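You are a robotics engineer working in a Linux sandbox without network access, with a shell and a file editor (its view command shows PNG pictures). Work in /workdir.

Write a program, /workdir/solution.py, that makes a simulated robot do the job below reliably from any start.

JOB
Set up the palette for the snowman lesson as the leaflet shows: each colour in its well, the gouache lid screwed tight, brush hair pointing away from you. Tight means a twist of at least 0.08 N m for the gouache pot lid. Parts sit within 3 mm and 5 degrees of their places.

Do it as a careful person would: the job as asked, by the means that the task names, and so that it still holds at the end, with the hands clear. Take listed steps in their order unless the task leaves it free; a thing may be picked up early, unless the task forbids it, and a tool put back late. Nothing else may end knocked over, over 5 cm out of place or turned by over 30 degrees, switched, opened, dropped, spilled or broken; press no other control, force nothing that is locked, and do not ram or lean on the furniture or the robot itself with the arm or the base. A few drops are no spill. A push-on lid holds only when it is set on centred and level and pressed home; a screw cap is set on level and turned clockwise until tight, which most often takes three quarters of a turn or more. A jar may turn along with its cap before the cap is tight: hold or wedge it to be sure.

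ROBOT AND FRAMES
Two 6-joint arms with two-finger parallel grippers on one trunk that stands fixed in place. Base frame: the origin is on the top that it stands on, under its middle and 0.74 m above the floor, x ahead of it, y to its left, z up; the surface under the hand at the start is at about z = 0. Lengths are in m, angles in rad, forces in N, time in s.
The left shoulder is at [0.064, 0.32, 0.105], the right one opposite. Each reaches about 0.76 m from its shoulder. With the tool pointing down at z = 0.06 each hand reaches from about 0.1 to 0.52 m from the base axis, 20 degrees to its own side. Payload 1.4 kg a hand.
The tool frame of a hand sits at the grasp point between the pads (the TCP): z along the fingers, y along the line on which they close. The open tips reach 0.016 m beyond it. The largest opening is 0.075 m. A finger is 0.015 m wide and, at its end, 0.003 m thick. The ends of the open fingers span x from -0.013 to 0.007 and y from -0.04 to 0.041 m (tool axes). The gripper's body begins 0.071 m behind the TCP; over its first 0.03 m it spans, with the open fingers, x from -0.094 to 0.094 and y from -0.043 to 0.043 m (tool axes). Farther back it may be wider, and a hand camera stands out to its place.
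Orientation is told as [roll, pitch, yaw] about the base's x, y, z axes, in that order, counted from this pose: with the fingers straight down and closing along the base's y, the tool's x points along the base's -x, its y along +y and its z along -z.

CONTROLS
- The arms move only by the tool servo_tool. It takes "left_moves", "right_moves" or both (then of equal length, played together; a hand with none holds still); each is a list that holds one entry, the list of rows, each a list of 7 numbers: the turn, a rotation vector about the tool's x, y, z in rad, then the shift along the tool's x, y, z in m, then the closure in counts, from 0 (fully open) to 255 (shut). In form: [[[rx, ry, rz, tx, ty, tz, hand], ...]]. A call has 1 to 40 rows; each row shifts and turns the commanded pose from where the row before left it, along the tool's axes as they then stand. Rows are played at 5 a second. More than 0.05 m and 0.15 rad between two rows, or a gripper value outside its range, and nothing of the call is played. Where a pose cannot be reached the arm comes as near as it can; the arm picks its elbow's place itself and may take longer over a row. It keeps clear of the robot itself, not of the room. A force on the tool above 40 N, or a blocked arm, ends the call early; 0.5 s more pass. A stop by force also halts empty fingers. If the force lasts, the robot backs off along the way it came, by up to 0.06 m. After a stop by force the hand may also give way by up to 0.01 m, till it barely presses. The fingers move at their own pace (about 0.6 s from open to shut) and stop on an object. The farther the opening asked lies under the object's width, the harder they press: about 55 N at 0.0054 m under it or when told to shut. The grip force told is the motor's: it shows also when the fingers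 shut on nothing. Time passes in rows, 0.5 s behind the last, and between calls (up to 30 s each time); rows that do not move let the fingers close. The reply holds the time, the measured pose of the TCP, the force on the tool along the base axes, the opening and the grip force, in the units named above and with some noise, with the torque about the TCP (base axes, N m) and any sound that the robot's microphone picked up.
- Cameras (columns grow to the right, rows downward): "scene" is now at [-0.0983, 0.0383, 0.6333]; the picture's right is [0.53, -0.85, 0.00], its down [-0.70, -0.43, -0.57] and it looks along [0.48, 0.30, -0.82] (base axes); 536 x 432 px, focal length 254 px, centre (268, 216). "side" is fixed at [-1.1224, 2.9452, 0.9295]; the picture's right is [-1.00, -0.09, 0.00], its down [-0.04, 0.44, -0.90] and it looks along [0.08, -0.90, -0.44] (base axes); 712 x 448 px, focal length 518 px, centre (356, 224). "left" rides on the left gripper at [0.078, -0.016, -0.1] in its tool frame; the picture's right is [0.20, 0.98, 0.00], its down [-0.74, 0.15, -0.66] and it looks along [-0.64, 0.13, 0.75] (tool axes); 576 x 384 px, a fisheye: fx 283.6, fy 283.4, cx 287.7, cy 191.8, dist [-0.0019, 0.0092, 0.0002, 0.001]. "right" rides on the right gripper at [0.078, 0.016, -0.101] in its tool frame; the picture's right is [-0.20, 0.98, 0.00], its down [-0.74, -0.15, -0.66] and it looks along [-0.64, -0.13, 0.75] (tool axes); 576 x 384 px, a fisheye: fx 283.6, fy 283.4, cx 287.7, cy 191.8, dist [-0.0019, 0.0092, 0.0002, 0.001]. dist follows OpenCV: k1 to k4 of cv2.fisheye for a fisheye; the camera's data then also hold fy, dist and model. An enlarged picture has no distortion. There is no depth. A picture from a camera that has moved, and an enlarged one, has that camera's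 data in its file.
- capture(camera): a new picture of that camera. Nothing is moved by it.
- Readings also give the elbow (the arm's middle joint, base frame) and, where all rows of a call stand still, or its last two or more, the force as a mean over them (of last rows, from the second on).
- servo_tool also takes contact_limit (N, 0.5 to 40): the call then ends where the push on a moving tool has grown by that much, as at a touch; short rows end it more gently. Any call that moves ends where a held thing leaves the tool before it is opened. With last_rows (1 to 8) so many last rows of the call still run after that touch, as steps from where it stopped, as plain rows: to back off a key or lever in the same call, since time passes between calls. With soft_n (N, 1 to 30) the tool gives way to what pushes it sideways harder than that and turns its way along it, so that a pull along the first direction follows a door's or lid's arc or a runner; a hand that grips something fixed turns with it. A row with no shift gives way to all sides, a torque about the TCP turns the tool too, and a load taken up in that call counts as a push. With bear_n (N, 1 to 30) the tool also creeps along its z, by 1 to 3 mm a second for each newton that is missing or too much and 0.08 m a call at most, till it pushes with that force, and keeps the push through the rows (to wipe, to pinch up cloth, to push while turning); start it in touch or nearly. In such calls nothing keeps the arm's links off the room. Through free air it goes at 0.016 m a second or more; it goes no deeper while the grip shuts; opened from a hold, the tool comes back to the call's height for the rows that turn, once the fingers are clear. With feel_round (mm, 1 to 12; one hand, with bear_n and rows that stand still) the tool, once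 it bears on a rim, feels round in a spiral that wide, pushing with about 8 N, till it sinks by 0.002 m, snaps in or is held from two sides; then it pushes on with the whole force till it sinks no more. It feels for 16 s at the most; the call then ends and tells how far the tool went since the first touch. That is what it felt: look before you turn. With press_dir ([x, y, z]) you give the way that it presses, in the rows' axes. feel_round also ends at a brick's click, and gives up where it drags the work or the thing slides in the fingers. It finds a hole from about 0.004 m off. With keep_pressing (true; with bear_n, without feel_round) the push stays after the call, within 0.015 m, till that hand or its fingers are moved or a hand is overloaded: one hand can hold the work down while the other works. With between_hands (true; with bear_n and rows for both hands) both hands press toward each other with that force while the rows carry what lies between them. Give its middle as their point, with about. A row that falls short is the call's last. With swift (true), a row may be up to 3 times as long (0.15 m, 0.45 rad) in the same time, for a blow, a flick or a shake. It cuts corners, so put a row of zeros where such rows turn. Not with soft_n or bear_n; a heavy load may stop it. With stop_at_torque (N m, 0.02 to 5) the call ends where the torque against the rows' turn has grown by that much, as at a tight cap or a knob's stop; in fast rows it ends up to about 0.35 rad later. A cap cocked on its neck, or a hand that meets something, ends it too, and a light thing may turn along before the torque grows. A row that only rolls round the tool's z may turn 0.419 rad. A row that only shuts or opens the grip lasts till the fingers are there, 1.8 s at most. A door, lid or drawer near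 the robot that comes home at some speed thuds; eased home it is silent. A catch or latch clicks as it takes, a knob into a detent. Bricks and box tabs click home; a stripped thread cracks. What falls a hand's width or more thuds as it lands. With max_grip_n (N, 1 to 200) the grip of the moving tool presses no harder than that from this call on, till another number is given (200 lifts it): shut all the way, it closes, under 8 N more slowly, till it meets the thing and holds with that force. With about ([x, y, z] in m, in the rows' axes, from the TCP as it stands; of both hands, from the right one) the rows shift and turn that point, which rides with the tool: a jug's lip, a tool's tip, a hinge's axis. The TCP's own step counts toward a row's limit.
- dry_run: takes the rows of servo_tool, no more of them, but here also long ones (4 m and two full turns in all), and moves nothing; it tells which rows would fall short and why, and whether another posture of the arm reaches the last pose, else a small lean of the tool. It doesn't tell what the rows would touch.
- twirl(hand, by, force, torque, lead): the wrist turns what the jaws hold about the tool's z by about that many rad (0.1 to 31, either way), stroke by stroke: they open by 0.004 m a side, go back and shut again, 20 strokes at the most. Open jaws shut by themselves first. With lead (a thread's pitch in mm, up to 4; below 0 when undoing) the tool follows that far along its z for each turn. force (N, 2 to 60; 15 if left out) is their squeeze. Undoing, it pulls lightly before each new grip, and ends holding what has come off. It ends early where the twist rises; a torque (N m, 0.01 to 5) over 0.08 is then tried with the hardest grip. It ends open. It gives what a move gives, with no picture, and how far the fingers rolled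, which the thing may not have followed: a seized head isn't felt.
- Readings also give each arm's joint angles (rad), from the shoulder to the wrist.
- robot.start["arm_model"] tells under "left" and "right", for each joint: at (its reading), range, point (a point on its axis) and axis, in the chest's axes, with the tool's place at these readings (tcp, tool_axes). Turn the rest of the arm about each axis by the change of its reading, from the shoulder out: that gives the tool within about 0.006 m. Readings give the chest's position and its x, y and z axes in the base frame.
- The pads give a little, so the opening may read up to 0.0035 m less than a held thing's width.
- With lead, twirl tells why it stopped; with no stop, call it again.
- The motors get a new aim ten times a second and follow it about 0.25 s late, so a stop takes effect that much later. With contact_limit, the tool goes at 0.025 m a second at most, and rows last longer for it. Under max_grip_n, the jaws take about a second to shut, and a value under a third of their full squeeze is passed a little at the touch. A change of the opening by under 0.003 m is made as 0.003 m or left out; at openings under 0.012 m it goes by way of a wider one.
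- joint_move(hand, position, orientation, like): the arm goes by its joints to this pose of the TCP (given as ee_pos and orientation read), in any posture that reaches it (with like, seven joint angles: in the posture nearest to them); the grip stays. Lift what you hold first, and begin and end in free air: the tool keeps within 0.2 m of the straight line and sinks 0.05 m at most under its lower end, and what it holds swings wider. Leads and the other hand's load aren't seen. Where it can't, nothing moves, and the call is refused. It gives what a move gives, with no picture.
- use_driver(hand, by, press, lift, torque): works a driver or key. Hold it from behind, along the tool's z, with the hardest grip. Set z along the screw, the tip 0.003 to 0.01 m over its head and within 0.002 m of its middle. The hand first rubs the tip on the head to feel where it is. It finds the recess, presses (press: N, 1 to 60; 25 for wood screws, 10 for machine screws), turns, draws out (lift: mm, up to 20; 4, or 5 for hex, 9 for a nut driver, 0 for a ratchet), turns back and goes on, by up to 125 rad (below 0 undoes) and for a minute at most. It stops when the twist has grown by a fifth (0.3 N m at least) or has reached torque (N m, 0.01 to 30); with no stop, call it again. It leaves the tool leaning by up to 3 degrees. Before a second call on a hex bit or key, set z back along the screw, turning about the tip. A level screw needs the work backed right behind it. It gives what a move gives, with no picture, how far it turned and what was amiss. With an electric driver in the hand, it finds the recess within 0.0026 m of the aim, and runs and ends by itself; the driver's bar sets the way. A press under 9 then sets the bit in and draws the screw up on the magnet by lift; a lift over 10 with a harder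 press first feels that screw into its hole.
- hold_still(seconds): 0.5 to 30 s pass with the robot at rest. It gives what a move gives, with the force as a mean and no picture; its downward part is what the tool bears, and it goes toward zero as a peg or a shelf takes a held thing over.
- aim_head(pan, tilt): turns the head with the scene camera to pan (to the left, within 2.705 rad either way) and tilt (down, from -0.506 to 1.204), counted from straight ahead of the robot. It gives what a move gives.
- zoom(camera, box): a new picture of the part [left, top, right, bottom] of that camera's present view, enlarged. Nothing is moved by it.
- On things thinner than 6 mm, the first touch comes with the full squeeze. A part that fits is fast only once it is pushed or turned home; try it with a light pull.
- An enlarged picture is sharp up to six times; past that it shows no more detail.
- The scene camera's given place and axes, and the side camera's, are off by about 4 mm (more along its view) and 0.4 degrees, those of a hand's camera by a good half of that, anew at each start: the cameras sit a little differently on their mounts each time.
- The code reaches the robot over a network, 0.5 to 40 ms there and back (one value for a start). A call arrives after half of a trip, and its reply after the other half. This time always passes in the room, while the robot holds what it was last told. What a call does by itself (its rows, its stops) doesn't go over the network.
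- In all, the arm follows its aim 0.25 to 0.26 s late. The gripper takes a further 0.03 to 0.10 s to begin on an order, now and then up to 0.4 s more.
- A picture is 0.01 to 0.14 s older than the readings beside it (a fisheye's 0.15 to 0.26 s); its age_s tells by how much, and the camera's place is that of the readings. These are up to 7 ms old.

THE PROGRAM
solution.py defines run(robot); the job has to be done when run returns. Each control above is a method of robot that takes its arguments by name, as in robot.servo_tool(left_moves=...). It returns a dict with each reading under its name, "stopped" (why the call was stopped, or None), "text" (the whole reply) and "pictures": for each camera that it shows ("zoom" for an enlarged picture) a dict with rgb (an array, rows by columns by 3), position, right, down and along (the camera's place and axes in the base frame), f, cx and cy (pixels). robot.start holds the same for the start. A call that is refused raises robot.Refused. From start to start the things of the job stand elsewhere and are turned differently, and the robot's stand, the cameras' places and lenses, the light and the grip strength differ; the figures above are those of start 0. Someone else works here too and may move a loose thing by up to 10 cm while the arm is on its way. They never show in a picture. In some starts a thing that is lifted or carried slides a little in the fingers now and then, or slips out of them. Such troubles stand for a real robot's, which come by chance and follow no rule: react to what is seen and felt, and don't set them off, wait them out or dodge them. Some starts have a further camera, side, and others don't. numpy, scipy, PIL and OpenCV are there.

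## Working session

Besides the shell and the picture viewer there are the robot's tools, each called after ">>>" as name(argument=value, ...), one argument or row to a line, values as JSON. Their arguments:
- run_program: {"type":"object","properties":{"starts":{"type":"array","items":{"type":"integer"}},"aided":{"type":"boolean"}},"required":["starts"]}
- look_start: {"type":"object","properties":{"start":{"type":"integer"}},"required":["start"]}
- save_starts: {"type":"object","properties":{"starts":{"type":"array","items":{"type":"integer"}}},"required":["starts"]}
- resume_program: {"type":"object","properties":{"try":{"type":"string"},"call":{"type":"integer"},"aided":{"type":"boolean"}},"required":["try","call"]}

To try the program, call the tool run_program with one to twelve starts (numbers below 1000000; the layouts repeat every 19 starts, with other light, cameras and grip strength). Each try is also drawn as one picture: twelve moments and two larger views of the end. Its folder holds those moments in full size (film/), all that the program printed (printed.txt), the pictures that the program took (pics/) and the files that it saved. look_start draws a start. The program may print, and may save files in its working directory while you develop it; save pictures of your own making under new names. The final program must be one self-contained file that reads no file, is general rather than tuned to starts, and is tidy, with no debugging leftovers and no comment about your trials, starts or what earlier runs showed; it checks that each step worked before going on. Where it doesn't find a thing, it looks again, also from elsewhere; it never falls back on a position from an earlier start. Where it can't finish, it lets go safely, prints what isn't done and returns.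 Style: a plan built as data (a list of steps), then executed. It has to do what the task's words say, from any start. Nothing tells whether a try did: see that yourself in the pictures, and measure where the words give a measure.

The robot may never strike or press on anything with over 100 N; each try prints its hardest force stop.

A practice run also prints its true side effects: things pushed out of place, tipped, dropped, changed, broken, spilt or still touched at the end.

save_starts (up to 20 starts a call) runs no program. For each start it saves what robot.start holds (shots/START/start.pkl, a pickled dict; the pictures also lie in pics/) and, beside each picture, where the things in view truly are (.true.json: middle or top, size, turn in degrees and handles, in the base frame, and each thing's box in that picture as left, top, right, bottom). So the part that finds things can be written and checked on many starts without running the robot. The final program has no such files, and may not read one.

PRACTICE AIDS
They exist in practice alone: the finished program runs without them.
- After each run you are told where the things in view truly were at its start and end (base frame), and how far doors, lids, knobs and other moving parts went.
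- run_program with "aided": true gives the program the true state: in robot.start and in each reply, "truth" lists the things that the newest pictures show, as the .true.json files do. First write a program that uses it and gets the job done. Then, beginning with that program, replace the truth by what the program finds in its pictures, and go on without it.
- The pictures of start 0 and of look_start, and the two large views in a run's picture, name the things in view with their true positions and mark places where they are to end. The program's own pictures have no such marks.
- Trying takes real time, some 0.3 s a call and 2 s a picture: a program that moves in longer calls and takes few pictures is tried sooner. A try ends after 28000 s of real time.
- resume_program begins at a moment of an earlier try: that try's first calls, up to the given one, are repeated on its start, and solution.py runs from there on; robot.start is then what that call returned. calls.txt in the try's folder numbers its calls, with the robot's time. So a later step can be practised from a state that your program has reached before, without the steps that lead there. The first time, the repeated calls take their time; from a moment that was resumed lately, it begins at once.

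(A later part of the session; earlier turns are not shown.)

```bash
cd /workdir && cat src/e_desk.py src/f_finding.py src/g_motion.py
```

```text
# ------------------------------------------------------------------ the desk

Solid = namedtuple("Solid", "frame half rounding")
BOARD_HALF = np.array([0.17, 0.45])
BRUSH_RESTS, CRADLES = (-0.360, -0.420), (0.171, 0.130)
CUBE = grid(*[(-1, 1)] * 3)


def block(low, high, rounding=0.0):
    return Solid(pose(np.add(low, high) / 2), np.subtract(high, low) / 2, rounding)


def moved(frame, solid):
    return solid._replace(frame=frame @ solid.frame)


def post(centre, radius, height):
    return moved(pose(centre), block((-radius, -radius, 0), (radius, radius, height), radius))


PALETTE_SOLIDS = [block((*-PALETTE_HALF, -0.014), (*PALETTE_HALF, 0)),
                  *(block((x - 0.004, 0.119, 0), (x + 0.004, 0.191, POST_TOP)) for x in (-0.055, 0.051))]
FURNITURE = [
    block((-1, -1, -0.1), (1, 1, -PALETTE_TOP)),  # desk
    block((*-BOARD_HALF, -0.05), (*BOARD_HALF, BOARD_TOP - PALETTE_TOP)),  # board
    *(block((x - 0.004, -0.432, -0.02), (x + 0.004, -0.336, 0.01)) for x in (-0.055, 0.051)),  # brush rests
    moved(pose((0.188, 0, -PALETTE_TOP), rot(24 * DEG * Y)), block((0, -0.215, 0), (0.03, 0.215, 0.31))),  # leaflet
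    block((-0.07, 0.5, -0.05), (0.19, 0.7, 0.04), 0.06),  # rag
    block((0.39, -1, -0.1), (0.6, 1, 1)),  # walls
    block((-1.2, -1, -0.1), (1, -0.72, 1))]
MAST = [post(NOWHERE, 0.052, 0.012), post(NOWHERE, 0.042, 0.04), post(NOWHERE, 0.027, 0.7)]
ARM_BASE = [block((-0.036, -0.1, 0), (0.036, 0.1, 0.002)), post(NOWHERE, 0.045, 0.14)]
MAST_GUARD = [post(NOWHERE, 0.039, 0.053), post(NOWHERE, 0.015, 0.7)]
BASE_GUARD = block((-0.023, -0.094, 0), (0.023, 0.094, 0.055))


class Obstacles:
    def __init__(self, solids, guard=None):
        self.guard = guard
        inverses = np.array([inv(solid.frame) for solid in solids])
        self.turns, self.shifts = inverses[:, :3, :3].transpose(0, 2, 1), inverses[:, None, :3, 3]
        self.rounding = np.array([solid.rounding for solid in solids])[:, None]
        self.core = np.array([solid.half - solid.rounding * (X + Y) for solid in solids])[:, None]

    def distances(self, points):
        """From each solid to each point; below zero inside."""
        x, y, z = np.moveaxis(np.abs(points @ self.turns + self.shifts) - self.core, 2, 0)
        side = np.hypot(np.maximum(x, 0), np.maximum(y, 0)) + np.minimum(np.maximum(x, y), 0) - self.rounding
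        return np.hypot(np.maximum(side, 0), np.maximum(z, 0)) + np.minimum(np.maximum(side, z), 0)

    def clearance(self, points, room=0.0):
        return (self.distances(points) - room).min()


class Thing:
    """A part of the job. home is its place in the palette's frame, frame its last known pose.

    It meets the rim of its place at the height entry over home, and may be screwed down from home by sink."""

    def __init__(self, name, kind, colour, place, yaw=0.0, entry=WELL_DEPTH, sink=0.0):
        self.name, self.kind, self.colour = name, kind, np.array(colour) / 100
        self.home, self.entry, self.sink = pose(place, rot(yaw * Z)), entry, sink
        self.frame = None
        self.placed = self.doubtful = False
        self.refuted, self.missed = [], []
        length, width = kind.half
        self.shapes = [block((-length, -width, 0), (length, width, POT_SHOULDER if kind is POT else kind.height),
                             kind.rounding)] + [post(NOWHERE, POT_NECK, kind.height)] * (kind is POT)
        rim = grid(np.linspace(-length, length, 3 + int(length / 0.015)), (-width, 0, width), (0, kind.height))
        core = np.array([length - kind.rounding, width - kind.rounding, 1])
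        self.skin = np.clip(rim, -core, core) + kind.rounding * unit(rim - np.clip(rim, -core, core))

    @property
    def middle(self):
        return middle_of(self.kind, self.frame)

    @property
    def hull(self):
        return apply(self.frame, self.skin)

    def solids(self):
        return [moved(self.frame, shape) for shape in self.shapes]

    def refute(self):
        """It is not where it was thought to be."""
        self.refuted.append(self.middle)
        self.frame = None


class Desk:
    """What is known of the workplace. The furniture is told from where the palette first stood."""

    def __init__(self, palette, things, arms):
        self.origin = self.palette = palette
        self.things, self.arms = things, arms
        self.blocked = []
        self.guard = Obstacles(MAST_GUARD + [moved(pose(arm.chain.base), BASE_GUARD) for arm in arms])

    def ground(self, point):
        """The height of what a thing would stand on at this point."""
        for frame, half, height in ((self.palette, PALETTE_HALF, PALETTE_TOP), (self.origin, BOARD_HALF, BOARD_TOP)):
            if (np.abs((point - frame[:3, 3]) @ frame[:3, :2]) < half).all():
                return height
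        return 0.0

    def rest_level(self, point):
        """The height of a brush's axis in the board's rests or the palette's cradles at this point, or None."""
        for frame, rests, ground in ((self.origin, BRUSH_RESTS, BOARD_TOP), (self.palette, CRADLES, PALETTE_TOP)):
            x, y, _ = apply(inv(frame), point)
            if abs(x) < 0.04 and min(abs(y - rest) for rest in rests) < 0.014:
                return ground + BRUSH_AXIS
        return None

    def covers(self, point, margin=0.0):
        """Whether a loose thing could lie at this point."""
        x, y, _ = apply(inv(self.origin), point)
        back = 0.185 if abs(y) < 0.21 - margin else 0.3
        return -0.46 - margin < x < back + margin and -0.6 - margin < y < 0.62 + margin

    def lying(self, *but):
        held = [arm.load for arm in self.arms]
        return [thing for thing in self.things if thing.frame is not None and thing not in held and thing not in but]

    def obstacles(self, arm, *but, other_arm=True):
        robot = list(MAST)
        for each in self.arms:
            robot += [moved(pose(each.chain.base), solid) for solid in ARM_BASE]
            if other_arm and each is not arm:
                robot += [post(point - radius * Z, radius, 2 * radius) for point, radius in each.balls()[2:]]
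        return Obstacles([moved(self.origin, solid) for solid in FURNITURE]
                         + [moved(self.palette, solid) for solid in PALETTE_SOLIDS]
                         + [moved(pose(arm.errors[8:]), solid) for solid in robot]
                         + [solid for thing in self.lying(*but) for solid in thing.solids()], self.guard)

    def hulls(self, view, before=None):
        """The hulls of all known things, or of those that may hide this one in the picture."""
        known = [thing for thing in self.things if thing.frame is not None and thing is not before]
        if before is not None:
            reach = norm(before.middle - view.frame[:3, 3])
            known = [thing for thing in known if norm(thing.middle - view.frame[:3, 3]) < reach]
        return [thing.hull for thing in known]

    def hide_robot(self, view):
        balls = [ball for arm in self.arms for ball in arm.balls()]
        balls += [(np.array([-0.2 * height, 0, height]), 0.03) for height in np.arange(0.03, 0.5, 0.03)]
        for point, radius in balls:
            if apply(inv(view.frame), point)[2] > 2 * radius:
                view.hide(point + radius * unit(grid(*[(-1, 0, 1)] * 3)))


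# ------------------------------------------------------------ finding things

Sighting = namedtuple("Sighting", "kind frame score colour")
LEVEL, TIPPED, FALLEN = (0,), (20 * DEG,), (45 * DEG, 65 * DEG, 90 * DEG)
STANDING = (0, 12 * DEG, 24 * DEG)
LOOSE, FLAT = [0.03, 0.03, 0.005, 0.15, 0.15, 0.3], [0.03, 0.03, 0.001, 0.01, 0.01, 0.3]
PLAY, BRUSH_PLAY = np.repeat([3 * MM, 5 * DEG], 3), np.r_[MM * np.array([3, 0.5, 1]), DEG * np.array([1, 1.5, 0.7])]
CLOSE_UP = (10, 7, 5, 3, 2, 2)
SURE, LIKELY = 0.78, 0.58
CLEAR, DOUBTFUL = 0.56, 0.42


def is_long(kind):
    return kind.half[0] > 0.05


def is_brush(kind):
    return kind is WASH_BRUSH or kind is ROUND_BRUSH


def stances(kind, tilts):
    """Rotations to try: level, or tipped by these angles over one of its edges; by less over a far end."""
    step = min(10 * DEG, 0.009 / kind.half[0]) if kind.period else 30 * DEG
    turns = []
    for tilt in tilts:
        span, axes = 2 * np.pi if tilt else kind.period, [X]
        if tilt and is_long(kind):
            axes = [0.4 * Y, -0.4 * Y] + [X, -X] * (kind is DISH)
        turns += [rot(yaw * Z) @ rot(tilt * axis) for axis in axes
                  for yaw in np.linspace(0, span, max(1, round(span / step)), False)]
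    return turns


def resting(desk, kind, point, turn):
    """The pose with this rotation in which a thing would rest over this point."""
    corners = (CUBE * [*kind.half, kind.height / 2]) @ turn.T
    lowest = corners[corners[:, 2] < corners[:, 2].min() + 1 * MM].mean(0)
    middle = np.r_[point[:2], desk.ground(point + lowest) - lowest[2]]
    if is_brush(kind) and abs(turn[0, 0]) > 0.95:
        middle[2] = desk.rest_level(point) or middle[2]
    return pose(middle - turn[:, 2] * kind.height / 2, turn)


def aligned(kind, frame, like):
    """Of the poses in which the thing looks the same, the one nearest to another."""
    yaw = yaw_of(inv(frame) @ like)
    return frame @ turned((round(yaw / kind.period) * kind.period if kind.period else yaw) * Z)


def above(model, level):
    """A model without the edges that are sunk in a well."""
    def edges(eye):
        samples = model(eye)
        return samples[samples[:, 0, 2] > level]
    return edges


def merit(fit):
    """A fit's score, less for what was hidden and for an unlikely stance."""
    return fit.score * min(1, fit.seen + 0.4) - 0.05 * (tilt_of(fit.frame) > 35 * DEG)


def best_fit(fits, frame):
    return max(fits, key=merit, default=Fit(frame, 0.0, 0.0, None))


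def pinpoint(view, model, guesses, radius, reaches=(5, 4, 3, 2, 2), spread=LOOSE):
    """The best fit near these guesses."""
    matches = scan(view, model, guesses, radius)[:5]
    return best_fit([refine([view], model, frame, frame, spread, reaches) for _, frame in matches], guesses[0])


def locate(desk, view, kind, point, radius, tilts, reaches=(5, 4, 3, 2, 2)):
    """The best fit near this point, in one of these stances. A brush is too thin to tell its depth: it lies flat."""
    guesses = [resting(desk, kind, point, turn) for turn in stances(kind, tilts)]
    return pinpoint(view, kind.edges, guesses, radius, reaches, FLAT if is_brush(kind) and tilts == LEVEL else LOOSE)


def close_fit(desk, view, kind, point, fit):
    """This fit of a close view, or a better one near the point in whatever stance."""
    for tilts in [LEVEL, LEVEL, LEVEL, TIPPED] if is_long(kind) else [STANDING, FALLEN]:
        if fit.score < (LIKELY if is_brush(kind) and tilts == TIPPED else SURE):
            fit = best_fit([fit, locate(desk, view, kind, point, max(0.025, kind.half[0] / 2), tilts, CLOSE_UP)], None)
            point = middle_of(kind, fit.frame) if is_long(kind) and fit.score > DOUBTFUL else point
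    return fit


def fit_in_place(view, thing, home):
    """The best fit of a thing that should sit at this pose; a lid may be screwed down, a brush slid or reversed."""
    model, spread = above(thing.kind.edges, 1.5 * MM - thing.home[2, 3]), np.repeat([2 * MM, 2 * DEG], 3)
    guesses = [raised(home, -depth) for depth in np.arange(0, thing.sink + 1 * MM, 2.2 * MM)]
    if is_brush(thing.kind):
        guesses = [home @ pose(shift * MM * X, rot(yaw * Z)) for shift, yaw in grid(range(-15, 16, 3), (0, np.pi))]
        spread = 0.3 * np.array(FLAT)
    return best_fit([refine([view], model, guess, guess, spread, (6, 4, 3, 2, 2)) for guess in guesses], home)


def fit_in_hand(view, thing, guess, pad):
    """The fit of a thing between the pads, where it may have slid or swung."""
    def slipped(forward, deeper, pitches):
        return [pad @ pose(MM * np.array([x, 0, z]), rot(pitch * DEG * Y)) @ inv(pad) @ guess
                for x, z, pitch in grid(forward, deeper, pitches)]

    model, brush = thing.kind.edges, is_brush(thing.kind)
    play = BRUSH_PLAY if brush else PLAY
    fit = refine([view], model, guess, guess, play, (12, 8, 5, 3, 2, 2))
    searches = [(range(-12, 13, 4), range(-9, 7, 3), range(-30, 31, 5))]
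    if brush:
        searches = [(range(-9, 10, 3), (0,), (0,)), ((0,), (0, 3, 6), range(-30, 31, 3))]
    for search in searches:
        if fit.score < SURE:
            other = (best_fit([refine([view], model, start, start, play, CLOSE_UP) for start in slipped(*search)], guess)
                     if brush else pinpoint(view, model, slipped(*search), 2.5 * MM, CLOSE_UP, play))
            fit = other if other.score > fit.score + 0.05 else fit
    return fit


def is_home(thing, frame, home, leniency=1.0):
    depth = np.clip(home[2, 3] - frame[2, 3], 0, thing.sink)
    shift, turn = gap(aligned(thing.kind, raised(frame, depth), home), home)
    return shift < leniency * (2.1 if is_brush(thing.kind) else 2.5) * MM and turn < leniency * 4 * DEG


def find_palette(view, guesses, radius):
    return pinpoint(view, palette_edges, guesses, radius, (8, 5, 4, 3, 2, 2), [0.03, 0.03, 0.008, 0.05, 0.05, 0.1])


def white_of(view, palette):
    """The palette's colour in this picture."""
    pixels = view.project(apply(palette, grid(np.linspace(-0.04, 0.04, 9), (0.056, 0.112, -0.122), (0,))))
    return np.percentile(sample(view.image, pixels[None])[0], 60, axis=0)


def colour_of(view, kind, frame):
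    """The thing's colour, where it has no glare. From close by, a pan's white rim tells how deep in shade it lies."""
    def colours_at(points):
        values = sample(view.image, view.project(apply(frame, points))[None])[0]
        return np.where(values > 235, (values / view.white).max(1, keepdims=True), values / view.white)

    eye, spots, light = apply(inv(frame), view.frame[:3, 3]), kind.swatch, 1.0
    if kind is PAN and unit(eye)[2] < 0.35:
        side = max(SIDES, key=lambda side: eye @ side)
        spots = 0.017 * side + SPOTS[:, :1] * np.cross(Z, side) + (0.014 + 0.3 * SPOTS[:, 1:2]) * Z
    elif kind is PAN and view.scale(frame[:3, 3]) > 2200:
        light = np.clip(np.percentile(colours_at(PAN_RIM).mean(1), 70) / 1.1, 0.4, 1)
    colours = colours_at(spots)
    return np.median(colours[np.argsort(colours.min(1))[:len(colours) // 2]], 0) / light


def mismatch(thing, colour):
    """How unlike the thing's colour this one is, allowing for shade and glare; about 1 is the limit."""
    seen, known = colour + 0.1, thing.colour + 0.1
    shade, glare = np.log(seen.max() / known.max()), 1 - known / known.max()
    difference = seen / seen.max() - known / known.max()
    tint = difference @ np.linalg.solve(0.12 ** 2 * np.eye(3) + 0.4 ** 2 * np.outer(glare, glare), difference)
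    return np.sqrt(tint + (shade / (0.8 if shade < 0 or thing.kind is not PAN else 0.4)) ** 2)


def sweep(desk, views, thing, tilts):
    """All that looks like this kind of thing in these pictures."""
    kind = thing.kind
    turns, matches = stances(kind, tilts), []
    for view in views:
        pitch = 0.13 * view.focal[0]
        cells = grid(*(np.arange(size % pitch / 2, size, pitch) for size in view.size))
        for point in view.on_level(cells, 0.02):
            if desk.covers(point, 0.05) and view.scale(point) > 600:
                guesses = [resting(desk, kind, point, turn) for turn in turns]
                matches += [(score, middle_of(kind, frame), view)
                            for score, frame in scan(view, kind.edges, guesses, 0.6 * pitch / view.scale(point), 3)[:40]
                            if score > 0.66]
    spots, sightings = [other.middle for other in desk.things if other.placed], []
    for _, point, view in sorted(matches, key=lambda match: -match[0]):
        for ground in (BOARD_TOP, PALETTE_TOP) * is_brush(kind):
            in_rests = view.on_level(view.project(point), ground + BRUSH_AXIS)
            point = in_rests if desk.rest_level(in_rests) == ground + BRUSH_AXIS else point
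        if len(sightings) < (24 if kind is PAN else 8 + 8 * (tilts == FALLEN)) and desk.covers(point) and all(
                norm((point - spot)[:2]) > 0.02 for spot in spots):
            spots.append(point)
            fit = locate(desk, view, kind, point, 0.016, tilts if tilts == FALLEN or is_long(kind) else STANDING)
            sightings.append(Sighting(kind, fit.frame, merit(fit), colour_of(view, kind, fit.frame)))
    return sightings


def claim(desk, sightings):
    """Gives the loose things the sightings that suit them best; returns those that were clearly seen.

    A doubtful sighting counts only for a thing of which nothing better is known."""
    loose = [thing for thing in desk.things if not thing.placed and all(arm.load is not thing for arm in desk.arms)]

    def quality(thing, sighting):
        if thing.kind is not sighting.kind or any(
                norm(middle_of(thing.kind, sighting.frame) - spot) < 0.015 for spot in thing.refuted):
            return 0.0
        value = sighting.score - mismatch(thing, sighting.colour) / 4
        return value if value > DOUBTFUL and mismatch(thing, sighting.colour) < 1.2 else 0.0

    kept, taken = [], [thing.middle for thing in desk.things if thing.placed]
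    for sighting in sorted(sightings, key=lambda sighting: -max(quality(thing, sighting) for thing in desk.things)):
        middle = middle_of(sighting.kind, sighting.frame)
        if any(quality(thing, sighting) for thing in loose) and all(norm(middle - spot) > 0.025 for spot in taken):
            kept.append(sighting)
            taken.append(middle)
    table = np.array([[quality(thing, sighting) for sighting in kept] for thing in loose]).reshape(len(loose), len(kept))
    clear = []
    for row, column in zip(*linear_sum_assignment(np.maximum(table - DOUBTFUL, 0), maximize=True)):
        thing, frame, value = loose[row], kept[column].frame, table[row, column]
        unknown = thing.frame is None or thing.doubtful
        if value > CLEAR:
            clear.append(thing)
        if value > DOUBTFUL and unknown or value > CLEAR and norm(thing.middle - middle_of(thing.kind, frame)) > 0.012:
            thing.frame, thing.doubtful = frame, value <= CLEAR or tilt_of(frame) > 35 * DEG
    return clear


# ------------------------------------------------------------ motion planning

def polar(arm, heading, radius, height, lean):
    """A tool pose told from the arm's base; the heading counts outward, away from the other arm."""
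    turn = rot(arm.sign * heading * Z)
    return pose(arm.chain.base + radius * turn @ X + height * Z, turn @ rot(-lean * Y) @ FINGERS_DOWN)


def room_at(arm, joints, opening, obstacles, loaded=False):
    """How much room the arm has in this posture. The guard's bounds are known only roughly, so they count for less."""
    points, room = arm.body(joints, opening)
    if loaded:
        skin = apply(arm.forward(joints) @ arm.hold, arm.load.skin)
        points, room = np.concatenate([points, skin]), np.r_[room, np.zeros(len(skin))]
    return min(obstacles.clearance(points, room), 1.6 * MM + 0.4 * arm.from_guard(joints, opening, obstacles.guard),
               arm.from_upper_arm(joints + arm.errors[:6], HAND_BODY).min() - 0.042)


def route(desk, arm, start, goal):
    """A low, free path of joint angles from the start to the goal, or None."""
    obstacles = desk.obstacles(arm)
    opening = arm.opening if arm.load else max(arm.opening, WIDEST * (1 - arm.closure / 255))

    def room(joints):
        return room_at(arm, joints, opening, obstacles, arm.load is not None)

    first, last = arm.forward(start), arm.forward(goal)
    needed = min(0.009, room(start) - 1 * MM, room(goal) - 1 * MM)
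    shares = np.linspace(0, 1, 5 + int(np.abs((goal - start) * [30, 20, 20, 12, 12, 9]).max()))[1:-1]
    plain = [start + share * (goal - start) for share in shares]

    def detour(lift, retreat, lead):
        for share in shares:
            bump = min(1, share / lead, (1 - share) / lead)
            progress = share if lead > 0.2 else np.clip((share - lead) / (1 - 2 * lead), 0, 1)
            frame = arm.forward(start + progress * (goal - start))
            frame[:3, 3] -= bump * retreat * unit((frame[:3, 3] - arm.chain.base) * [1, 1, 0])
            frame[2, 3] = first[2, 3] + progress * (last[2, 3] - first[2, 3]) + bump * lift
            yield arm.solve(frame, 0.005)

    ways = sorted(itertools.product((0, 0.015, 0.035, 0.06), (0, 0.03, 0.08, 0.16, -0.06, -0.13), (0.25, 0.15)),
                  key=lambda way: 2 * way[0] + abs(way[1]) - way[2] / 10)
    for candidate in itertools.chain([detour(*ways[0]), plain], itertools.starmap(detour, ways[1:])):
        path = [start]
        for joints in candidate:
            if joints is None or np.abs(joints - path[-1]).max() > 0.8 or room(joints) < needed:
                break
            path.append(joints)
        else:
            return path[1:] + [goal]
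    return None


def way_to(desk, arm, goal):
    """A route from where the arm is, if need be by way of a high posture; or None."""
    path = route(desk, arm, arm.joints, goal)
    for share, radius, lean in grid((0.5, 0, 1), (0.28, 0.38), (0.3, 0.6)):
        if path is not None:
            break
        heading = -(arm.joints + share * (goal - arm.joints))[0]
        stop = arm.solve(polar(arm, heading, radius, 0.16, lean))
        if stop is not None and room_at(arm, stop, WIDEST, desk.obstacles(arm), arm.load is not None) > 0.015:
            legs = route(desk, arm, arm.joints, stop), route(desk, arm, stop, goal)
            path = None if None in legs else legs[0] + legs[1]
    return path
```

```bash
cd /workdir && cat src/h_grasps.py
```

```text
# ------------------------------------------------------------- grasp planning

PAD = 0.008
CARRY = 0.055
STAGING_COST = 0.8
ROCKING = 20 * DEG
SKEWS = [turned(skew) for skew in DEG * grid((-24, -12, 0, 12, 24), (0,), (-36, -24, -12, 0, 12, 24, 36)) if skew.any()]
Access = namedtuple("Access", "cost frame tool opening askew")
Transfer = namedtuple("Transfer", "cost arm grip pick put home")


def grips_of(kind, shift=NOWHERE):
    """Tool poses in the thing's frame: each way to close on it, at each lean about that line."""
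    count = {0: 12, np.pi / 2: 4}.get(kind.period, 2)
    grips = []
    for yaw, lean in grid(np.arange(count) * 2 * np.pi / count, np.arange(-180, 180, 10) * DEG):
        turn = rot(yaw * Z) @ rot(-lean * Y) @ FINGERS_DOWN
        point = kind.pinch + 0.007 * (np.cos(lean) + abs(np.sin(lean)) - 1) * Z
        if abs(lean) > 45 * DEG:
            point = 0.5 * (kind.pinch + kind.height / 2 * Z) - 0.002 * turn[:, 2]
        grips.append(pose(point + rot(yaw * Z) @ shift - PAD * turn[:, 2], turn))
    return grips


def spare_shifts(kind):
    """By how much a grip may lie off its best place when there is no room for it there."""
    if not kind.period:
        return [3 * MM * Z]
    if is_long(kind):
        return [2.5 * MM * Z] + [2.5 * MM * Z + side * 0.02 * X for side in (1, -1)]
    return [shift * MM * X for shift in (-11, -6, 6, 11)]


def hover_of(tool, thing, frame):
    """The pose, back along the fingers, from which the hand looks at the thing."""
    level = max(CARRY + 0.007, apply(frame, thing.skin)[:, 2].max() + 0.012) + 0.016
    return tool @ pose(-np.clip((level - tool[2, 3]) / -tool[2, 2], 0.03, 0.065) * Z)


def lifted_of(tool, thing, frame):
    """The pose in which the thing is carried off, or brought in."""
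    height = max(CARRY - apply(frame, thing.skin)[:, 2].min(), 0.03)
    return pose(height * (Z - 0.6 * tool[:3, 2] * [1, 1, 0])) @ tool


def slant_cost(tool):
    slant = np.arccos(np.clip(-tool[2, 2], -1, 1))
    return 0.5 * slant + 2 * slant ** 2 if slant < 52 * DEG else np.inf


def alike(kind, frame):
    """The poses that do as well as this one for a square or a round thing."""
    count = {0: 12, np.pi / 2: 4}.get(kind.period, 1)
    return [frame @ turned(k * 2 * np.pi / count * Z) for k in range(count)]


def settled(desk, kind, frame):
    """The pose that a thing takes when it is let go in this one."""
    turn = rot(yaw_of(frame) * Z) if tilt_of(frame) < 30 * DEG else frame[:3, :3]
    return resting(desk, kind, middle_of(kind, frame), turn)


def access(arm, obstacles, thing, frame, grip, gaps, skew=None):
    """How well the arm gets at the thing in this pose with this grip, its pads one of these gaps off; or None.

    With a skew the pads come askew to the thing and straighten it as they close."""
    tool, width, cost = frame @ grip, thing.kind.width, 0.0
    if skew is not None:
        tool = tool @ pose(PAD * Z) @ skew @ pose(-PAD * Z)
        across = apply(inv(tool) @ frame, thing.skin)[:, 1]
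        tool, width = tool @ pose((across.min() + across.max()) / 2 * Y), np.ptp(across)
        cost = 0.4 + 2 * norm(rotvec(skew))
    cost += slant_cost(tool)
    if cost == np.inf or width + 2 * min(gaps) > WIDEST:
        return None
    hover, postures = hover_of(tool, thing, frame), []
    for step in (tool, between(tool, hover, 0.35), hover, lifted_of(tool, thing, frame)):
        postures.append(arm.solve(step))
        if postures[-1] is None:
            return None
    room, opening = max((min(side, *(room_at(arm, joints, width + 2 * side, obstacles) + 1 * MM
                                     for joints in postures[:2])), width + 2 * side) for side in gaps)
    if room < 2 * MM or min(room_at(arm, joints, opening, obstacles) for joints in postures[2:]) < 2 * MM:
        return None
    slack = np.abs(np.array(postures)[..., None] - arm.chain.limits).min()
    cost += 0.4 * max(0, 1 - slack / 0.25) + max(0, 1 - room / min(max(gaps), 5 * MM))
    cost += sum(shift < 0.015 and turn < 25 * DEG for shift, turn in (gap(tool, other) for other in thing.missed))
    return Access(cost, frame, tool, min(opening, WIDEST), skew is not None)


def cheapest(options):
    return min(filter(None, options), key=lambda option: option.cost, default=None)


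class Planner:
    """Works out by which arm and grip, and by way of which resting place, a thing gets home."""
    PICK_GAPS, PUT_GAPS = (3.5 * MM, 8 * MM), (2.5 * MM,)

    def __init__(self, desk, thing, ignored=()):
        self.desk, self.thing = desk, thing
        self.grips = grips_of(thing.kind)
        self.keys = list(itertools.product(desk.arms, range(len(self.grips))))
        self.obstacles = {arm: desk.obstacles(arm, thing, *ignored, other_arm=False) for arm in desk.arms}
        self.homes = alike(thing.kind, desk.palette @ thing.home)

    def accesses(self, keys, frames, gaps, skews=(None,)):
        """The best access, over these poses and skews, for each arm and grip."""
        found = {(arm, index): cheapest(access(arm, self.obstacles[arm], self.thing, frame, self.grips[index], gaps, skew)
                                        for frame in frames for skew in skews) for arm, index in keys}
        return {key: value for key, value in found.items() if value}

    def picks(self, cramped):
        """In a cramped place, grips that are askew or off the middle count as well."""
        kind = self.thing.kind
        picks = self.accesses(self.keys, [self.thing.frame], self.PICK_GAPS, [None] + SKEWS * (cramped and not is_long(kind)))
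        for shift in spare_shifts(kind) * cramped:
            first = len(self.grips)
            self.grips += grips_of(kind, shift)
            spare = self.accesses(itertools.product(self.desk.arms, range(first, len(self.grips))), [self.thing.frame],
                                  self.PICK_GAPS)
            picks.update({key: pick._replace(cost=pick.cost + 0.3 + 60 * norm(shift)) for key, pick in spare.items()})
        return picks

    def seats(self, keys):
        """A screw lid has to be held square to the wrist's axis, with room left for a stroke."""
        if self.thing.kind is not LID:
            return self.accesses(keys, self.homes, self.PUT_GAPS)
        seats = {}
        for arm, index in keys:
            grip = self.grips[index]
            homes = [home for home in self.homes if grip[2, 2] < -np.cos(6 * DEG)
                     and all(arm.solve(home @ grip @ turned(turn * Z)) is not None for turn in (1.5, 3.0))]
            seats.update(self.accesses([(arm, index)], homes, self.PUT_GAPS))
        return seats

    def join(self, picks, puts, home):
        return cheapest(Transfer(picks[key].cost + puts[key].cost * (2 if home else 0.3), key[0], self.grips[key[1]],
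                                 picks[key], puts[key], home) for key in picks if key in puts)

    def spots(self, turns):
        """Free, level resting poses, those first that both hands get at well."""
        desk, kind = self.desk, self.thing.kind
        obstacles = self.obstacles[desk.arms[0]]
        points = apply(desk.origin, grid(np.arange(-0.24, 0.15, 0.03), np.arange(-0.42, 0.43, 0.03), (0,)))
        reaches = np.array([norm((points - arm.chain.base)[:, :2], axis=1) for arm in desk.arms])
        for point in points[np.argsort(np.abs(reaches - 0.33).max(0))]:
            frames = []
            for turn in turns if all(norm((point - spot)[:2]) > 0.06 for spot in desk.blocked) else ():
                frame = resting(desk, kind, point, turn)
                skin = apply(frame, self.thing.skin)
                grounds = {desk.ground(spot) for spot in skin + 0.008 * unit(skin - middle_of(kind, frame))}
                if len(grounds) > 1 or PALETTE_TOP in grounds or obstacles.distances(skin)[2:].min() < 0.02:
                    continue
                frames.append(frame)
            if frames:
                yield frames

    def staged(self, picks, tilt):
        """The best first transfer of those that set the thing down at this tilt for a second one."""
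        kind, best = self.thing.kind, None
        yaws = np.arange(0, 2 * np.pi if tilt or is_long(kind) else kind.period, 30 * DEG)
        turns = [rot(yaw * Z) @ rot(tilt * X) for yaw in (yaws if len(yaws) else [0])]
        costs = {key: pick.cost + 0.3 * min(slant_cost(frame @ self.grips[key[1]]) for frame in alike(kind, turned(tilt * X)))
                 for key, pick in picks.items()}
        picks = {key: picks[key] for key in sorted(costs, key=costs.get)[:14] if costs[key] < np.inf}
        seats = dict(sorted(self.seats(self.keys).items(), key=lambda item: item[1].cost)[:16])
        for number, frames in enumerate(self.spots(turns) if picks else ()):
            for frame in frames:
                first = self.join(picks, self.accesses(picks, alike(kind, frame), self.PUT_GAPS), False)
                second = first and self.onward(settled(self.desk, kind, frame), seats)
                if second:
                    best = cheapest([best, first._replace(cost=first.cost + second.cost + STAGING_COST + 3 * tilt)])
            if number > 30 or best and number > 1:
                break
        return best

    def onward(self, frame, seats):
        """How the thing would go on from a resting pose: home, or else on to its feet."""
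        if tilt_of(frame) < 5 * DEG:
            return self.join(self.accesses(seats, [frame], self.PICK_GAPS), seats, True)
        picks = self.accesses(self.keys, [frame], self.PICK_GAPS)
        upright = [resting(self.desk, self.thing.kind, frame[:3, 3], rot(yaw * Z) @ rot(ROCKING * X))
                   for yaw in np.arange(0, 360, 60) * DEG]
        return self.join(picks, self.accesses(picks, [each for pose_ in upright for each in alike(self.thing.kind, pose_)],
                                              self.PUT_GAPS), False)

    def renewed(self, transfer):
        """The same transfer for the thing's newest pose, if it is still about as good."""
        for skews in ([None], SKEWS):
            pick = cheapest(access(transfer.arm, self.obstacles[transfer.arm], self.thing, self.thing.frame,
                                   transfer.grip, self.PICK_GAPS, skew) for skew in skews)
            if pick and pick.cost < transfer.pick.cost + 0.5:
                return transfer._replace(pick=pick)
        return None

    def best_of(self, picks, homeward):
        direct = self.join(picks, self.seats(picks), True) if homeward else None
        if not picks or direct and direct.cost < cheapest(picks.values()).cost + STAGING_COST + 0.6:
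            return direct
        return cheapest([direct, self.staged(picks, 0)])

    def next_transfer(self, homeward, holder=None):
        """The best next transfer; with a holder, one that goes on from its present grip."""
        if holder is None:
            picks = self.picks(False)
        else:
            self.grips.append(inv(holder.hold))
            picks = {(holder, len(self.grips) - 1): Access(0.0, self.thing.frame, holder.tool, holder.opening, False)}
        best = self.best_of(picks, homeward)
        if holder is None and (best is None or best.pick.cost > 1.5):
            picks = self.picks(True)
            best = cheapest([best, self.best_of(picks, homeward)])
        if is_long(self.thing.kind):
            return best
        return best or self.staged(picks, ROCKING) or self.staged(picks, np.pi / 2)


def lying_on(desk, thing):
    """The loose things that lean on this one."""
    lifted = apply(raised(thing.frame, 0.012), grid(*(np.linspace(-half, half, 5) for half in thing.kind.half),
                                                    (0, thing.kind.height)))
    return [other for other in desk.lying(thing) if not other.placed and other.middle[2] > thing.middle[2] + 4 * MM
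            and tilt_of(other.frame) > 30 * DEG and Obstacles(other.solids()).clearance(lifted) < 1 * MM]


def hindrance(desk, thing):
    """A loose neighbour without which a hand would get at the thing, or None."""
    near = [other for other in desk.lying(thing) if not other.placed and norm(other.middle - thing.middle) < 0.13]
    near.sort(key=lambda other: norm(other.middle - thing.middle))
    for others in [[other] for other in near[:4]] + [near[:3]] * (len(near) > 1):
        if Planner(desk, thing, others).picks(False):
            return next((other for other in others if Planner(desk, other).picks(True)), None)
    return None
```

```bash
cd /workdir && sed -n 1,330p src/i_job.py
```

```text
# -------------------------------------------------------------------- the job

def parts():
    """The leaflet: each part with its colour, in percent of the palette's white, and its place."""
    colours = {"leaf green": (34, 72, 17), "lemon": (110, 102, 10), "orange": (110, 54, 14), "ochre": (89, 71, 32),
               "turquoise": (19, 72, 75), "cobalt": (21, 36, 90), "violet": (48, 24, 74), "grey": (59, 62, 66),
               "sienna": (48, 28, 19), "red": (99, 19, 17), "rose": (108, 51, 78), "black": (23, 22, 22)}
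    floor = -WELL_DEPTH
    return [Thing(name + " pan", PAN, colour, (*well, floor)) for (name, colour), well in zip(colours.items(), PAN_WELLS)] + [
        Thing("mixing dish", DISH, (37, 48, 74), (*DISH_WELL, floor), -np.pi / 2),
        Thing("gouache pot", POT, (115, 118, 120), (*POT_WELL, floor)),
        Thing("dipper", DIPPER, (32, 33, 34), (*DIPPER_WELL, floor)),
        Thing("lid", LID, (33, 34, 36), (*POT_WELL, floor + 0.04), entry=0.006, sink=0.0045),
        Thing("wash brush", WASH_BRUSH, (22, 51, 51), (0, CRADLES[0], 0.0155), entry=POST_TOP - 0.0155),
        Thing("round brush", ROUND_BRUSH, (61, 19, 18), (0, CRADLES[1], 0.0146), entry=POST_TOP - 0.0146)]


GRIP_FORCE, TOUCH_FORCE = 20, 8
LID_TORQUE, THREAD_PITCH, STROKE = 0.15, 0.003, 3.8
ATTEMPTS = 10
SPIRAL = [pose(radius * rot(turn * Z) @ X) for radius, turn in np.linspace((0.8 * MM, 0), (2.2 * MM, 4 * np.pi), 17)]
PARKED = [(heading, 0.24, 0.16, 0.2) for heading in (1.3, 0.9, 0.5, 0.2, 0.0)]
SWUNG_BACK, SWUNG_IN = [(2.3, 0.45, 0.17, 0.55)], [(-0.5, 0.42, 0.17, 0.5)]
SURVEY_POSTURES = [(SWUNG_BACK, SWUNG_BACK), (SWUNG_IN, SWUNG_BACK), (SWUNG_BACK, SWUNG_IN)]
SCOUTING = grid(np.arange(-1.6, 2.1, 0.6), (0.2,)).tolist() + grid(np.arange(1.4, -1.1, -0.4), (0.37,)).tolist()
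SURVEY_TILES = grid((-0.23, 0.05), (-0.4, -0.19, 0.02, 0.23, 0.44), (0,))


class Job:
    def __init__(self, robot):
        self.robot = robot
        self.arms = [Arm(robot, side) for side in ("left", "right")]
        self.things = {thing.name: thing for thing in parts()}
        self.desk = self.head = self.head_error = self.white = None
        self.desk_doubted = self.lid_tight = False

    # ---- moving about

    def travel(self, arm, tool):
        goal = arm.solve(tool, 0.005)
        path = None if goal is None else way_to(self.desk, arm, goal)
        if path is None:
            raise Trouble("the %s arm has no free way" % arm.side)
        reason = arm.follow(path)
        if reason:
            raise Trouble("the %s arm was stopped on its way: %s" % (arm.side, reason))

    def has_room(self, arm, tool):
        joints = arm.solve(tool)
        return joints is not None and room_at(arm, joints, WIDEST, self.desk.obstacles(arm)) > 0.015

    def take_posture(self, arm, postures):
        """Takes the first of these postures for which there is room."""
        for posture in postures:
            tool = polar(arm, *posture)
            if gap(arm.tool, tool)[0] < 0.03:
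                return
            if self.has_room(arm, tool):
                return self.travel(arm, tool)

    def back_off(self, arm):
        """Gets a hand out from between things; it keeps only what it has a known hold on."""
        if arm.load is not None and arm.opening < arm.load.kind.width - 6 * MM:
            arm.load.frame, arm.load = None, None
        if arm.load is None and arm.closure == 255:
            arm.open_to(arm.opening + 6 * MM)
            arm.play(arm.still(1))
        tool = arm.tool
        way = Z if arm.load else -tool[:3, 2]
        for height in (0.1, 0.085, 0.07):
            path = arm.straight(pose((height - tool[2, 3]) / max(way[2], 0.6) * way) @ tool)
            if tool[2, 3] < height - 0.01 and path is not None:
                arm.follow(path, 0.4)
                return

    def employ(self, arm):
        for other in self.arms:
            if other is not arm:
                self.take_posture(other, PARKED)
        if len(arm.sightings) < 3:
            self.calibrate(arm)

    # ---- the head's camera

    def orient(self):
        """Finds the palette and turns the head to it."""
        view = View(self.robot.start["pictures"]["scene"])
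        for pan in (None, 0.5, -0.5, 0.0):
            if pan is not None:
                self.robot.aim_head(pan=pan, tilt=0.95)
                view = View(self.robot.capture(camera="scene")["pictures"]["scene"])
            fit = best_fit([find_palette(view, [pose(point, rot(yaw * Z)) for yaw in np.arange(-9, 10, 3) * DEG], 0.07)
                            for point in grid((0.27, 0.4), np.arange(-0.5, 0.51, 0.125), (PALETTE_TOP,))], np.eye(4))
            if fit.score > 0.7:
                break
        else:
            raise Trouble("the palette is not to be seen")
        palette = pose(view.on_level(view.project(fit.frame[:3, 3]), PALETTE_TOP), rot(yaw_of(fit.frame) * Z))
        self.desk = Desk(palette, list(self.things.values()), self.arms)
        sight = apply(palette, (-0.08, 0.05, 0)) - view.frame[:3, 3] * [1, 0, 1]
        self.robot.aim_head(pan=float(np.arctan2(sight[1], sight[0])), tilt=float(np.arctan2(-sight[2], norm(sight[:2]))))
        self.head = View(self.robot.capture(camera="scene")["pictures"]["scene"])
        return True

    def head_view(self, point, radius):
        box = self.head.box(point, radius, self.head.size[0] / self.head.size[1])
        view = View(self.robot.zoom(camera="scene", box=box)["pictures"]["zoom"])
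        if self.head_error is not None:
            view.frame = self.head_error @ view.frame
        view.white = self.white
        self.desk.hide_robot(view)
        return view

    def check_palette(self):
        """The first time this ties the head's camera to the palette; later it follows a palette that has moved."""
        desk = self.desk
        view = self.head_view(desk.palette[:3, 3], 0.24)
        guesses = [desk.palette @ turned(yaw * Z) for yaw in np.arange(-10, 11, 2) * DEG]
        fit = find_palette(view.without(desk.hulls(view)), guesses, 0.1)
        if fit.score < 0.6:
            raise Trouble("the palette is not to be seen")
        if self.head_error is None:
            self.head_error, self.white = desk.palette @ inv(fit.frame), white_of(view, fit.frame)
            return
        seen = pose(view.on_level(view.project(fit.frame[:3, 3]), PALETTE_TOP), rot(yaw_of(fit.frame) * Z))
        shift, turn = gap(seen, desk.palette)
        if shift > 2 * MM or turn > 0.6 * DEG:
            for thing in desk.things:
                if thing.placed:
                    thing.frame = seen @ inv(desk.palette) @ thing.frame
            desk.palette = seen

    def sweep_for(self, views, tilts, wanted):
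        samples = {id(thing.kind): thing for thing in wanted if max(tilts) < 30 * DEG or not is_long(thing.kind)}
        return [sighting for thing in samples.values() for sighting in sweep(self.desk, views, thing, tilts)]

    def survey(self, wanted, thorough=True):
        """Looks over the desk with the head's camera, the arms out of its way, till these things are clearly seen."""
        rounds, sightings, unseen = [], [], wanted
        for postures in SURVEY_POSTURES if thorough else SURVEY_POSTURES[:1]:
            if not unseen:
                return
            for arm, posture in sorted(zip(self.arms, postures), key=lambda pair: pair[1] is SWUNG_IN):
                self.take_posture(arm, posture + PARKED)
            self.check_palette()
            rounds.append([self.head_view(point, 0.19) for point in apply(self.desk.origin, SURVEY_TILES)])
            for tilts in (LEVEL, TIPPED):
                sightings += self.sweep_for(rounds[-1], tilts, unseen)
                unseen = set(wanted) - set(claim(self.desk, sightings))
        for views in rounds * thorough:
            sightings += self.sweep_for(views, FALLEN, unseen)
            unseen = set(wanted) - set(claim(self.desk, sightings))

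    def look_round(self):
        self.survey(self.desk.things)
        return True

    def find(self, thing):
        """Looks for a thing with the head's camera, and then from close by with the hands'."""
        self.survey([thing])
        for arm, (heading, radius) in itertools.product(self.arms, SCOUTING):
            if thing.frame is not None and not (thing.doubtful and len(thing.refuted) > 1):
                return
            tool = polar(arm, heading, radius, 0.16, 0.25)
            if self.desk.covers(tool[:3, 3], 0.05) and self.has_room(arm, tool):
                self.employ(arm)
                self.travel(arm, tool)
                view = arm.look()
                views = [view.without(self.desk.hulls(view))]
                claim(self.desk, [each for tilts in (LEVEL, TIPPED, FALLEN) for each in self.sweep_for(views, tilts, [thing])])
        if thing.frame is None:
            thing.refuted.clear()
            raise Trouble("the %s is nowhere to be seen" % thing.name, ATTEMPTS // 2)

    # ---- the hands' cameras

    def calibrate(self, arm):
        """Learns the errors of an arm's readings from views of its fingers and of the palette."""
        arm.open_to(WIDEST)
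        fingers_found = False
        for spin, height, lean, aside in ((0, 0.14, 0.15, 0), (0.7, 0.11, 0.0, 0.06), (-0.7, 0.12, 0.35, -0.06),
                                          (0.3, 0.13, 0.3, 0), (-0.3, 0.13, 0.1, 0)):
            sight = (apply(self.desk.palette, (-0.02, aside, 0)) - arm.chain.base) * [1, 1, 0]
            far = np.clip((norm(sight) - 0.4) / 0.2, 0, 1)
            turn = rot((np.arctan2(sight[1], sight[0]) + spin * (1 - 0.4 * far)) * Z)
            offset = sight - 0.06 * turn @ X
            offset *= np.clip(norm(offset), 0.22, 0.4) / norm(offset)
            self.travel(arm, pose(arm.chain.base + offset + height * Z, turn @ rot(-(lean + 0.2 * far) * Y) @ FINGERS_DOWN))
            fingers_found = fingers_found or arm.find_fingers()
            if fingers_found:
                view = arm.look()
                fit = self.palette_in([view], arm, True)
                if fit.score > 0.6:
                    arm.white = white_of(view, fit.frame) if arm.white is None else arm.white
                    arm.learn(inv(arm.tool) @ fit.frame, fit.covariance, self.desk.palette)
            if len(arm.sightings) >= 3:
                return
        raise Trouble("the %s hand's camera does not make out its fingers and the palette" % arm.side)

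    def palette_in(self, views, arm, afar=False, guess=None):
        """Fits the palette in pictures from this hand, the widest first."""
        desk = self.desk
        views = [view.without(desk.hulls(view)) for view in views]
        guess = desk.palette if guess is None else guess
        if afar:
            guesses = [guess @ turned(yaw * Z) for yaw in np.arange(-9, 10, 1.5) * DEG]
            if not arm.sightings:
                guesses = [arm.tool @ inv(tool) @ guess for tool in arm.possible_tools()]
            guess = find_palette(views[0], guesses, 0.03).frame
        spread = np.repeat([3 * MM, 1 * DEG], 3) * (3 if afar else 1)
        fit = refine(views[:1], palette_edges, guess, guess, spread, (8, 5, 3))
        return refine(views, palette_edges, fit.frame, guess, spread, (5, 3, 2, 2))

    def examine(self, arm, thing):
        """Takes a close look at a loose thing and its neighbours."""
        desk, kind, before = self.desk, thing.kind, thing.frame
        view = arm.look(thing.middle, 0.065 + kind.half[0])
        clear = view.without(desk.hulls(view, thing))
        guesses = [raised(before, height) @ turned(yaw * Z) for yaw in np.arange(-6, 7, 3) * DEG for height in (-0.004, 0.004)]
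        fit = best_fit([] if is_brush(kind) else [pinpoint(clear, kind.edges, guesses, 0.025, CLOSE_UP)], before)
        fit = close_fit(desk, clear, kind, thing.middle, fit)
        middle, colour = middle_of(kind, fit.frame), colour_of(view, kind, fit.frame)
        likelier = [other for other in desk.things if other.kind is kind and not other.placed
                    and mismatch(other, colour) < mismatch(thing, colour) - 0.5]
        if fit.score < 0.5 or fit.seen < 0.3 or likelier or any(
                norm(other.middle - middle) < 0.012 for other in desk.lying(thing)):
            thing.refute()
            raise Trouble("the %s is not where it was seen" % thing.name)
        thing.frame, thing.doubtful = aligned(kind, fit.frame, before), False
        shift = thing.middle - middle_of(kind, before)
        for other in desk.lying(thing):
            if not other.placed and not is_brush(other.kind) and norm(other.middle - thing.middle) < 0.085:
                fit = pinpoint(view, other.kind.edges, [pose(share * shift) @ other.frame for share in (0, 1)], 0.012, CLOSE_UP)
                if fit.score > LIKELY and fit.seen > 0.5:
                    other.frame = fit.frame

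    def inspect_load(self, arm):
        """Measures how the thing sits in the fingers; gives the picture."""
        thing = arm.load
        kind, guess = thing.kind, arm.tool @ arm.hold
        view = arm.look(middle_of(kind, guess), 0.045 + 0.8 * kind.half[0])
        fit = fit_in_hand(view, thing, guess, arm.tool @ pose(PAD * Z))
        if fit.score < 0.45:
            raise Trouble("the %s is not to be seen in the fingers" % thing.name)
        thing.frame = aligned(kind, fit.frame, guess)
        arm.hold = inv(arm.tool) @ thing.frame
        return view

    # ---- picking and putting

    def approach(self, thing, homeward):
        """Brings a hand over the thing; gives the transfer that holds up to a close look."""
        transfer = Planner(self.desk, thing).next_transfer(homeward)
        for _ in range(3):
            if transfer is None:
                break
            arm = transfer.arm
            self.employ(arm)
            arm.open_to(WIDEST)
            thing.missed.append(transfer.pick.tool)
            self.travel(arm, hover_of(transfer.pick.tool, thing, thing.frame))
            thing.missed.pop()
            if gap(thing.frame, self.desk.palette @ thing.home)[0] < 0.015 and self.confirm(arm, thing):
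                break
            self.examine(arm, thing)
            planner = Planner(self.desk, thing)
            transfer = planner.renewed(transfer) or planner.next_transfer(homeward)
            if transfer and transfer.arm is arm:
                shift, turn = gap(arm.tool, hover_of(transfer.pick.tool, thing, thing.frame))
                if shift < 0.02 and turn < 25 * DEG:
                    return transfer
        return None

    def pick(self, thing, transfer):
        arm, tool = transfer.arm, transfer.pick.tool
        thing.missed.append(tool)
        self.grasp(arm, thing, tool, transfer.pick.opening)
        miss = apply(inv(arm.tool), tool[:3, 3]) * [1, 0, 1]
        arm.load, arm.hold, arm.mishaps = thing, pose(miss) @ inv(transfer.grip), 0
        arm.slide(raised(arm.tool, 0.01), lifted_of(tool, thing, thing.frame))
        self.check_grip(arm)
        thing.missed.pop()

    def grasp(self, arm, thing, tool, opening):
        hover = hover_of(tool, thing, thing.frame)
        arm.open_to(opening)
        arm.slide(hover)
        arm.slide(between(tool, hover, 0.5), speed=0.4)
        arm.slide(tool, speed=0.12, contact_limit=TOUCH_FORCE)
        if gap(arm.tool, tool)[0] > 3.5 * MM:
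            raise Trouble("the fingers met something on the way to the %s" % thing.name)
        arm.open_to(0)
        arm.play(arm.still(2), max_grip_n=GRIP_FORCE)
        if not -5 * MM < arm.opening - thing.kind.width < 0.3 * thing.kind.width:
            raise Trouble("the fingers did not close on the %s" % thing.name)

    def check_grip(self, arm):
        if arm.opening < arm.load.kind.width - 6 * MM:
            raise Trouble("the %s has slipped out of the fingers" % arm.load.name)

    def release(self, arm):
        """Opens a little and draws the fingers back."""
        thing, tool = arm.load, arm.tool
        thing.frame = tool @ arm.hold
        arm.open_to(max(arm.opening, thing.kind.width) + 2 * Planner.PUT_GAPS[0])
        arm.play(arm.still(1))
        arm.load = None
        hover = hover_of(tool, thing, thing.frame)
        arm.slide(between(tool, hover, 0.45), speed=0.4)
        arm.open_to(WIDEST)
        arm.slide(hover)

    def carry(self, arm, frame):
        """Brings the load over this pose and looks whether it can still be set down there; gives the picture."""
        thing, hold = arm.load, arm.hold
        self.travel(arm, lifted_of(frame @ inv(hold), thing, frame))
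        self.check_grip(arm)
        view = self.inspect_load(arm)
        self.check_hold(arm, hold, frame)
        return view

    def check_hold(self, arm, hold, frame):
        thing = arm.load
        shift, turn = gap(hold, arm.hold)
        if (shift > 5 * MM or turn > 6 * DEG) and not access(arm, self.desk.obstacles(arm), thing, frame, inv(arm.hold),
                                                             Planner.PUT_GAPS):
            raise Trouble("the %s has shifted in the fingers" % thing.name)

    def rest(self, arm, frame):
        """Sets the load down at a resting place."""
```

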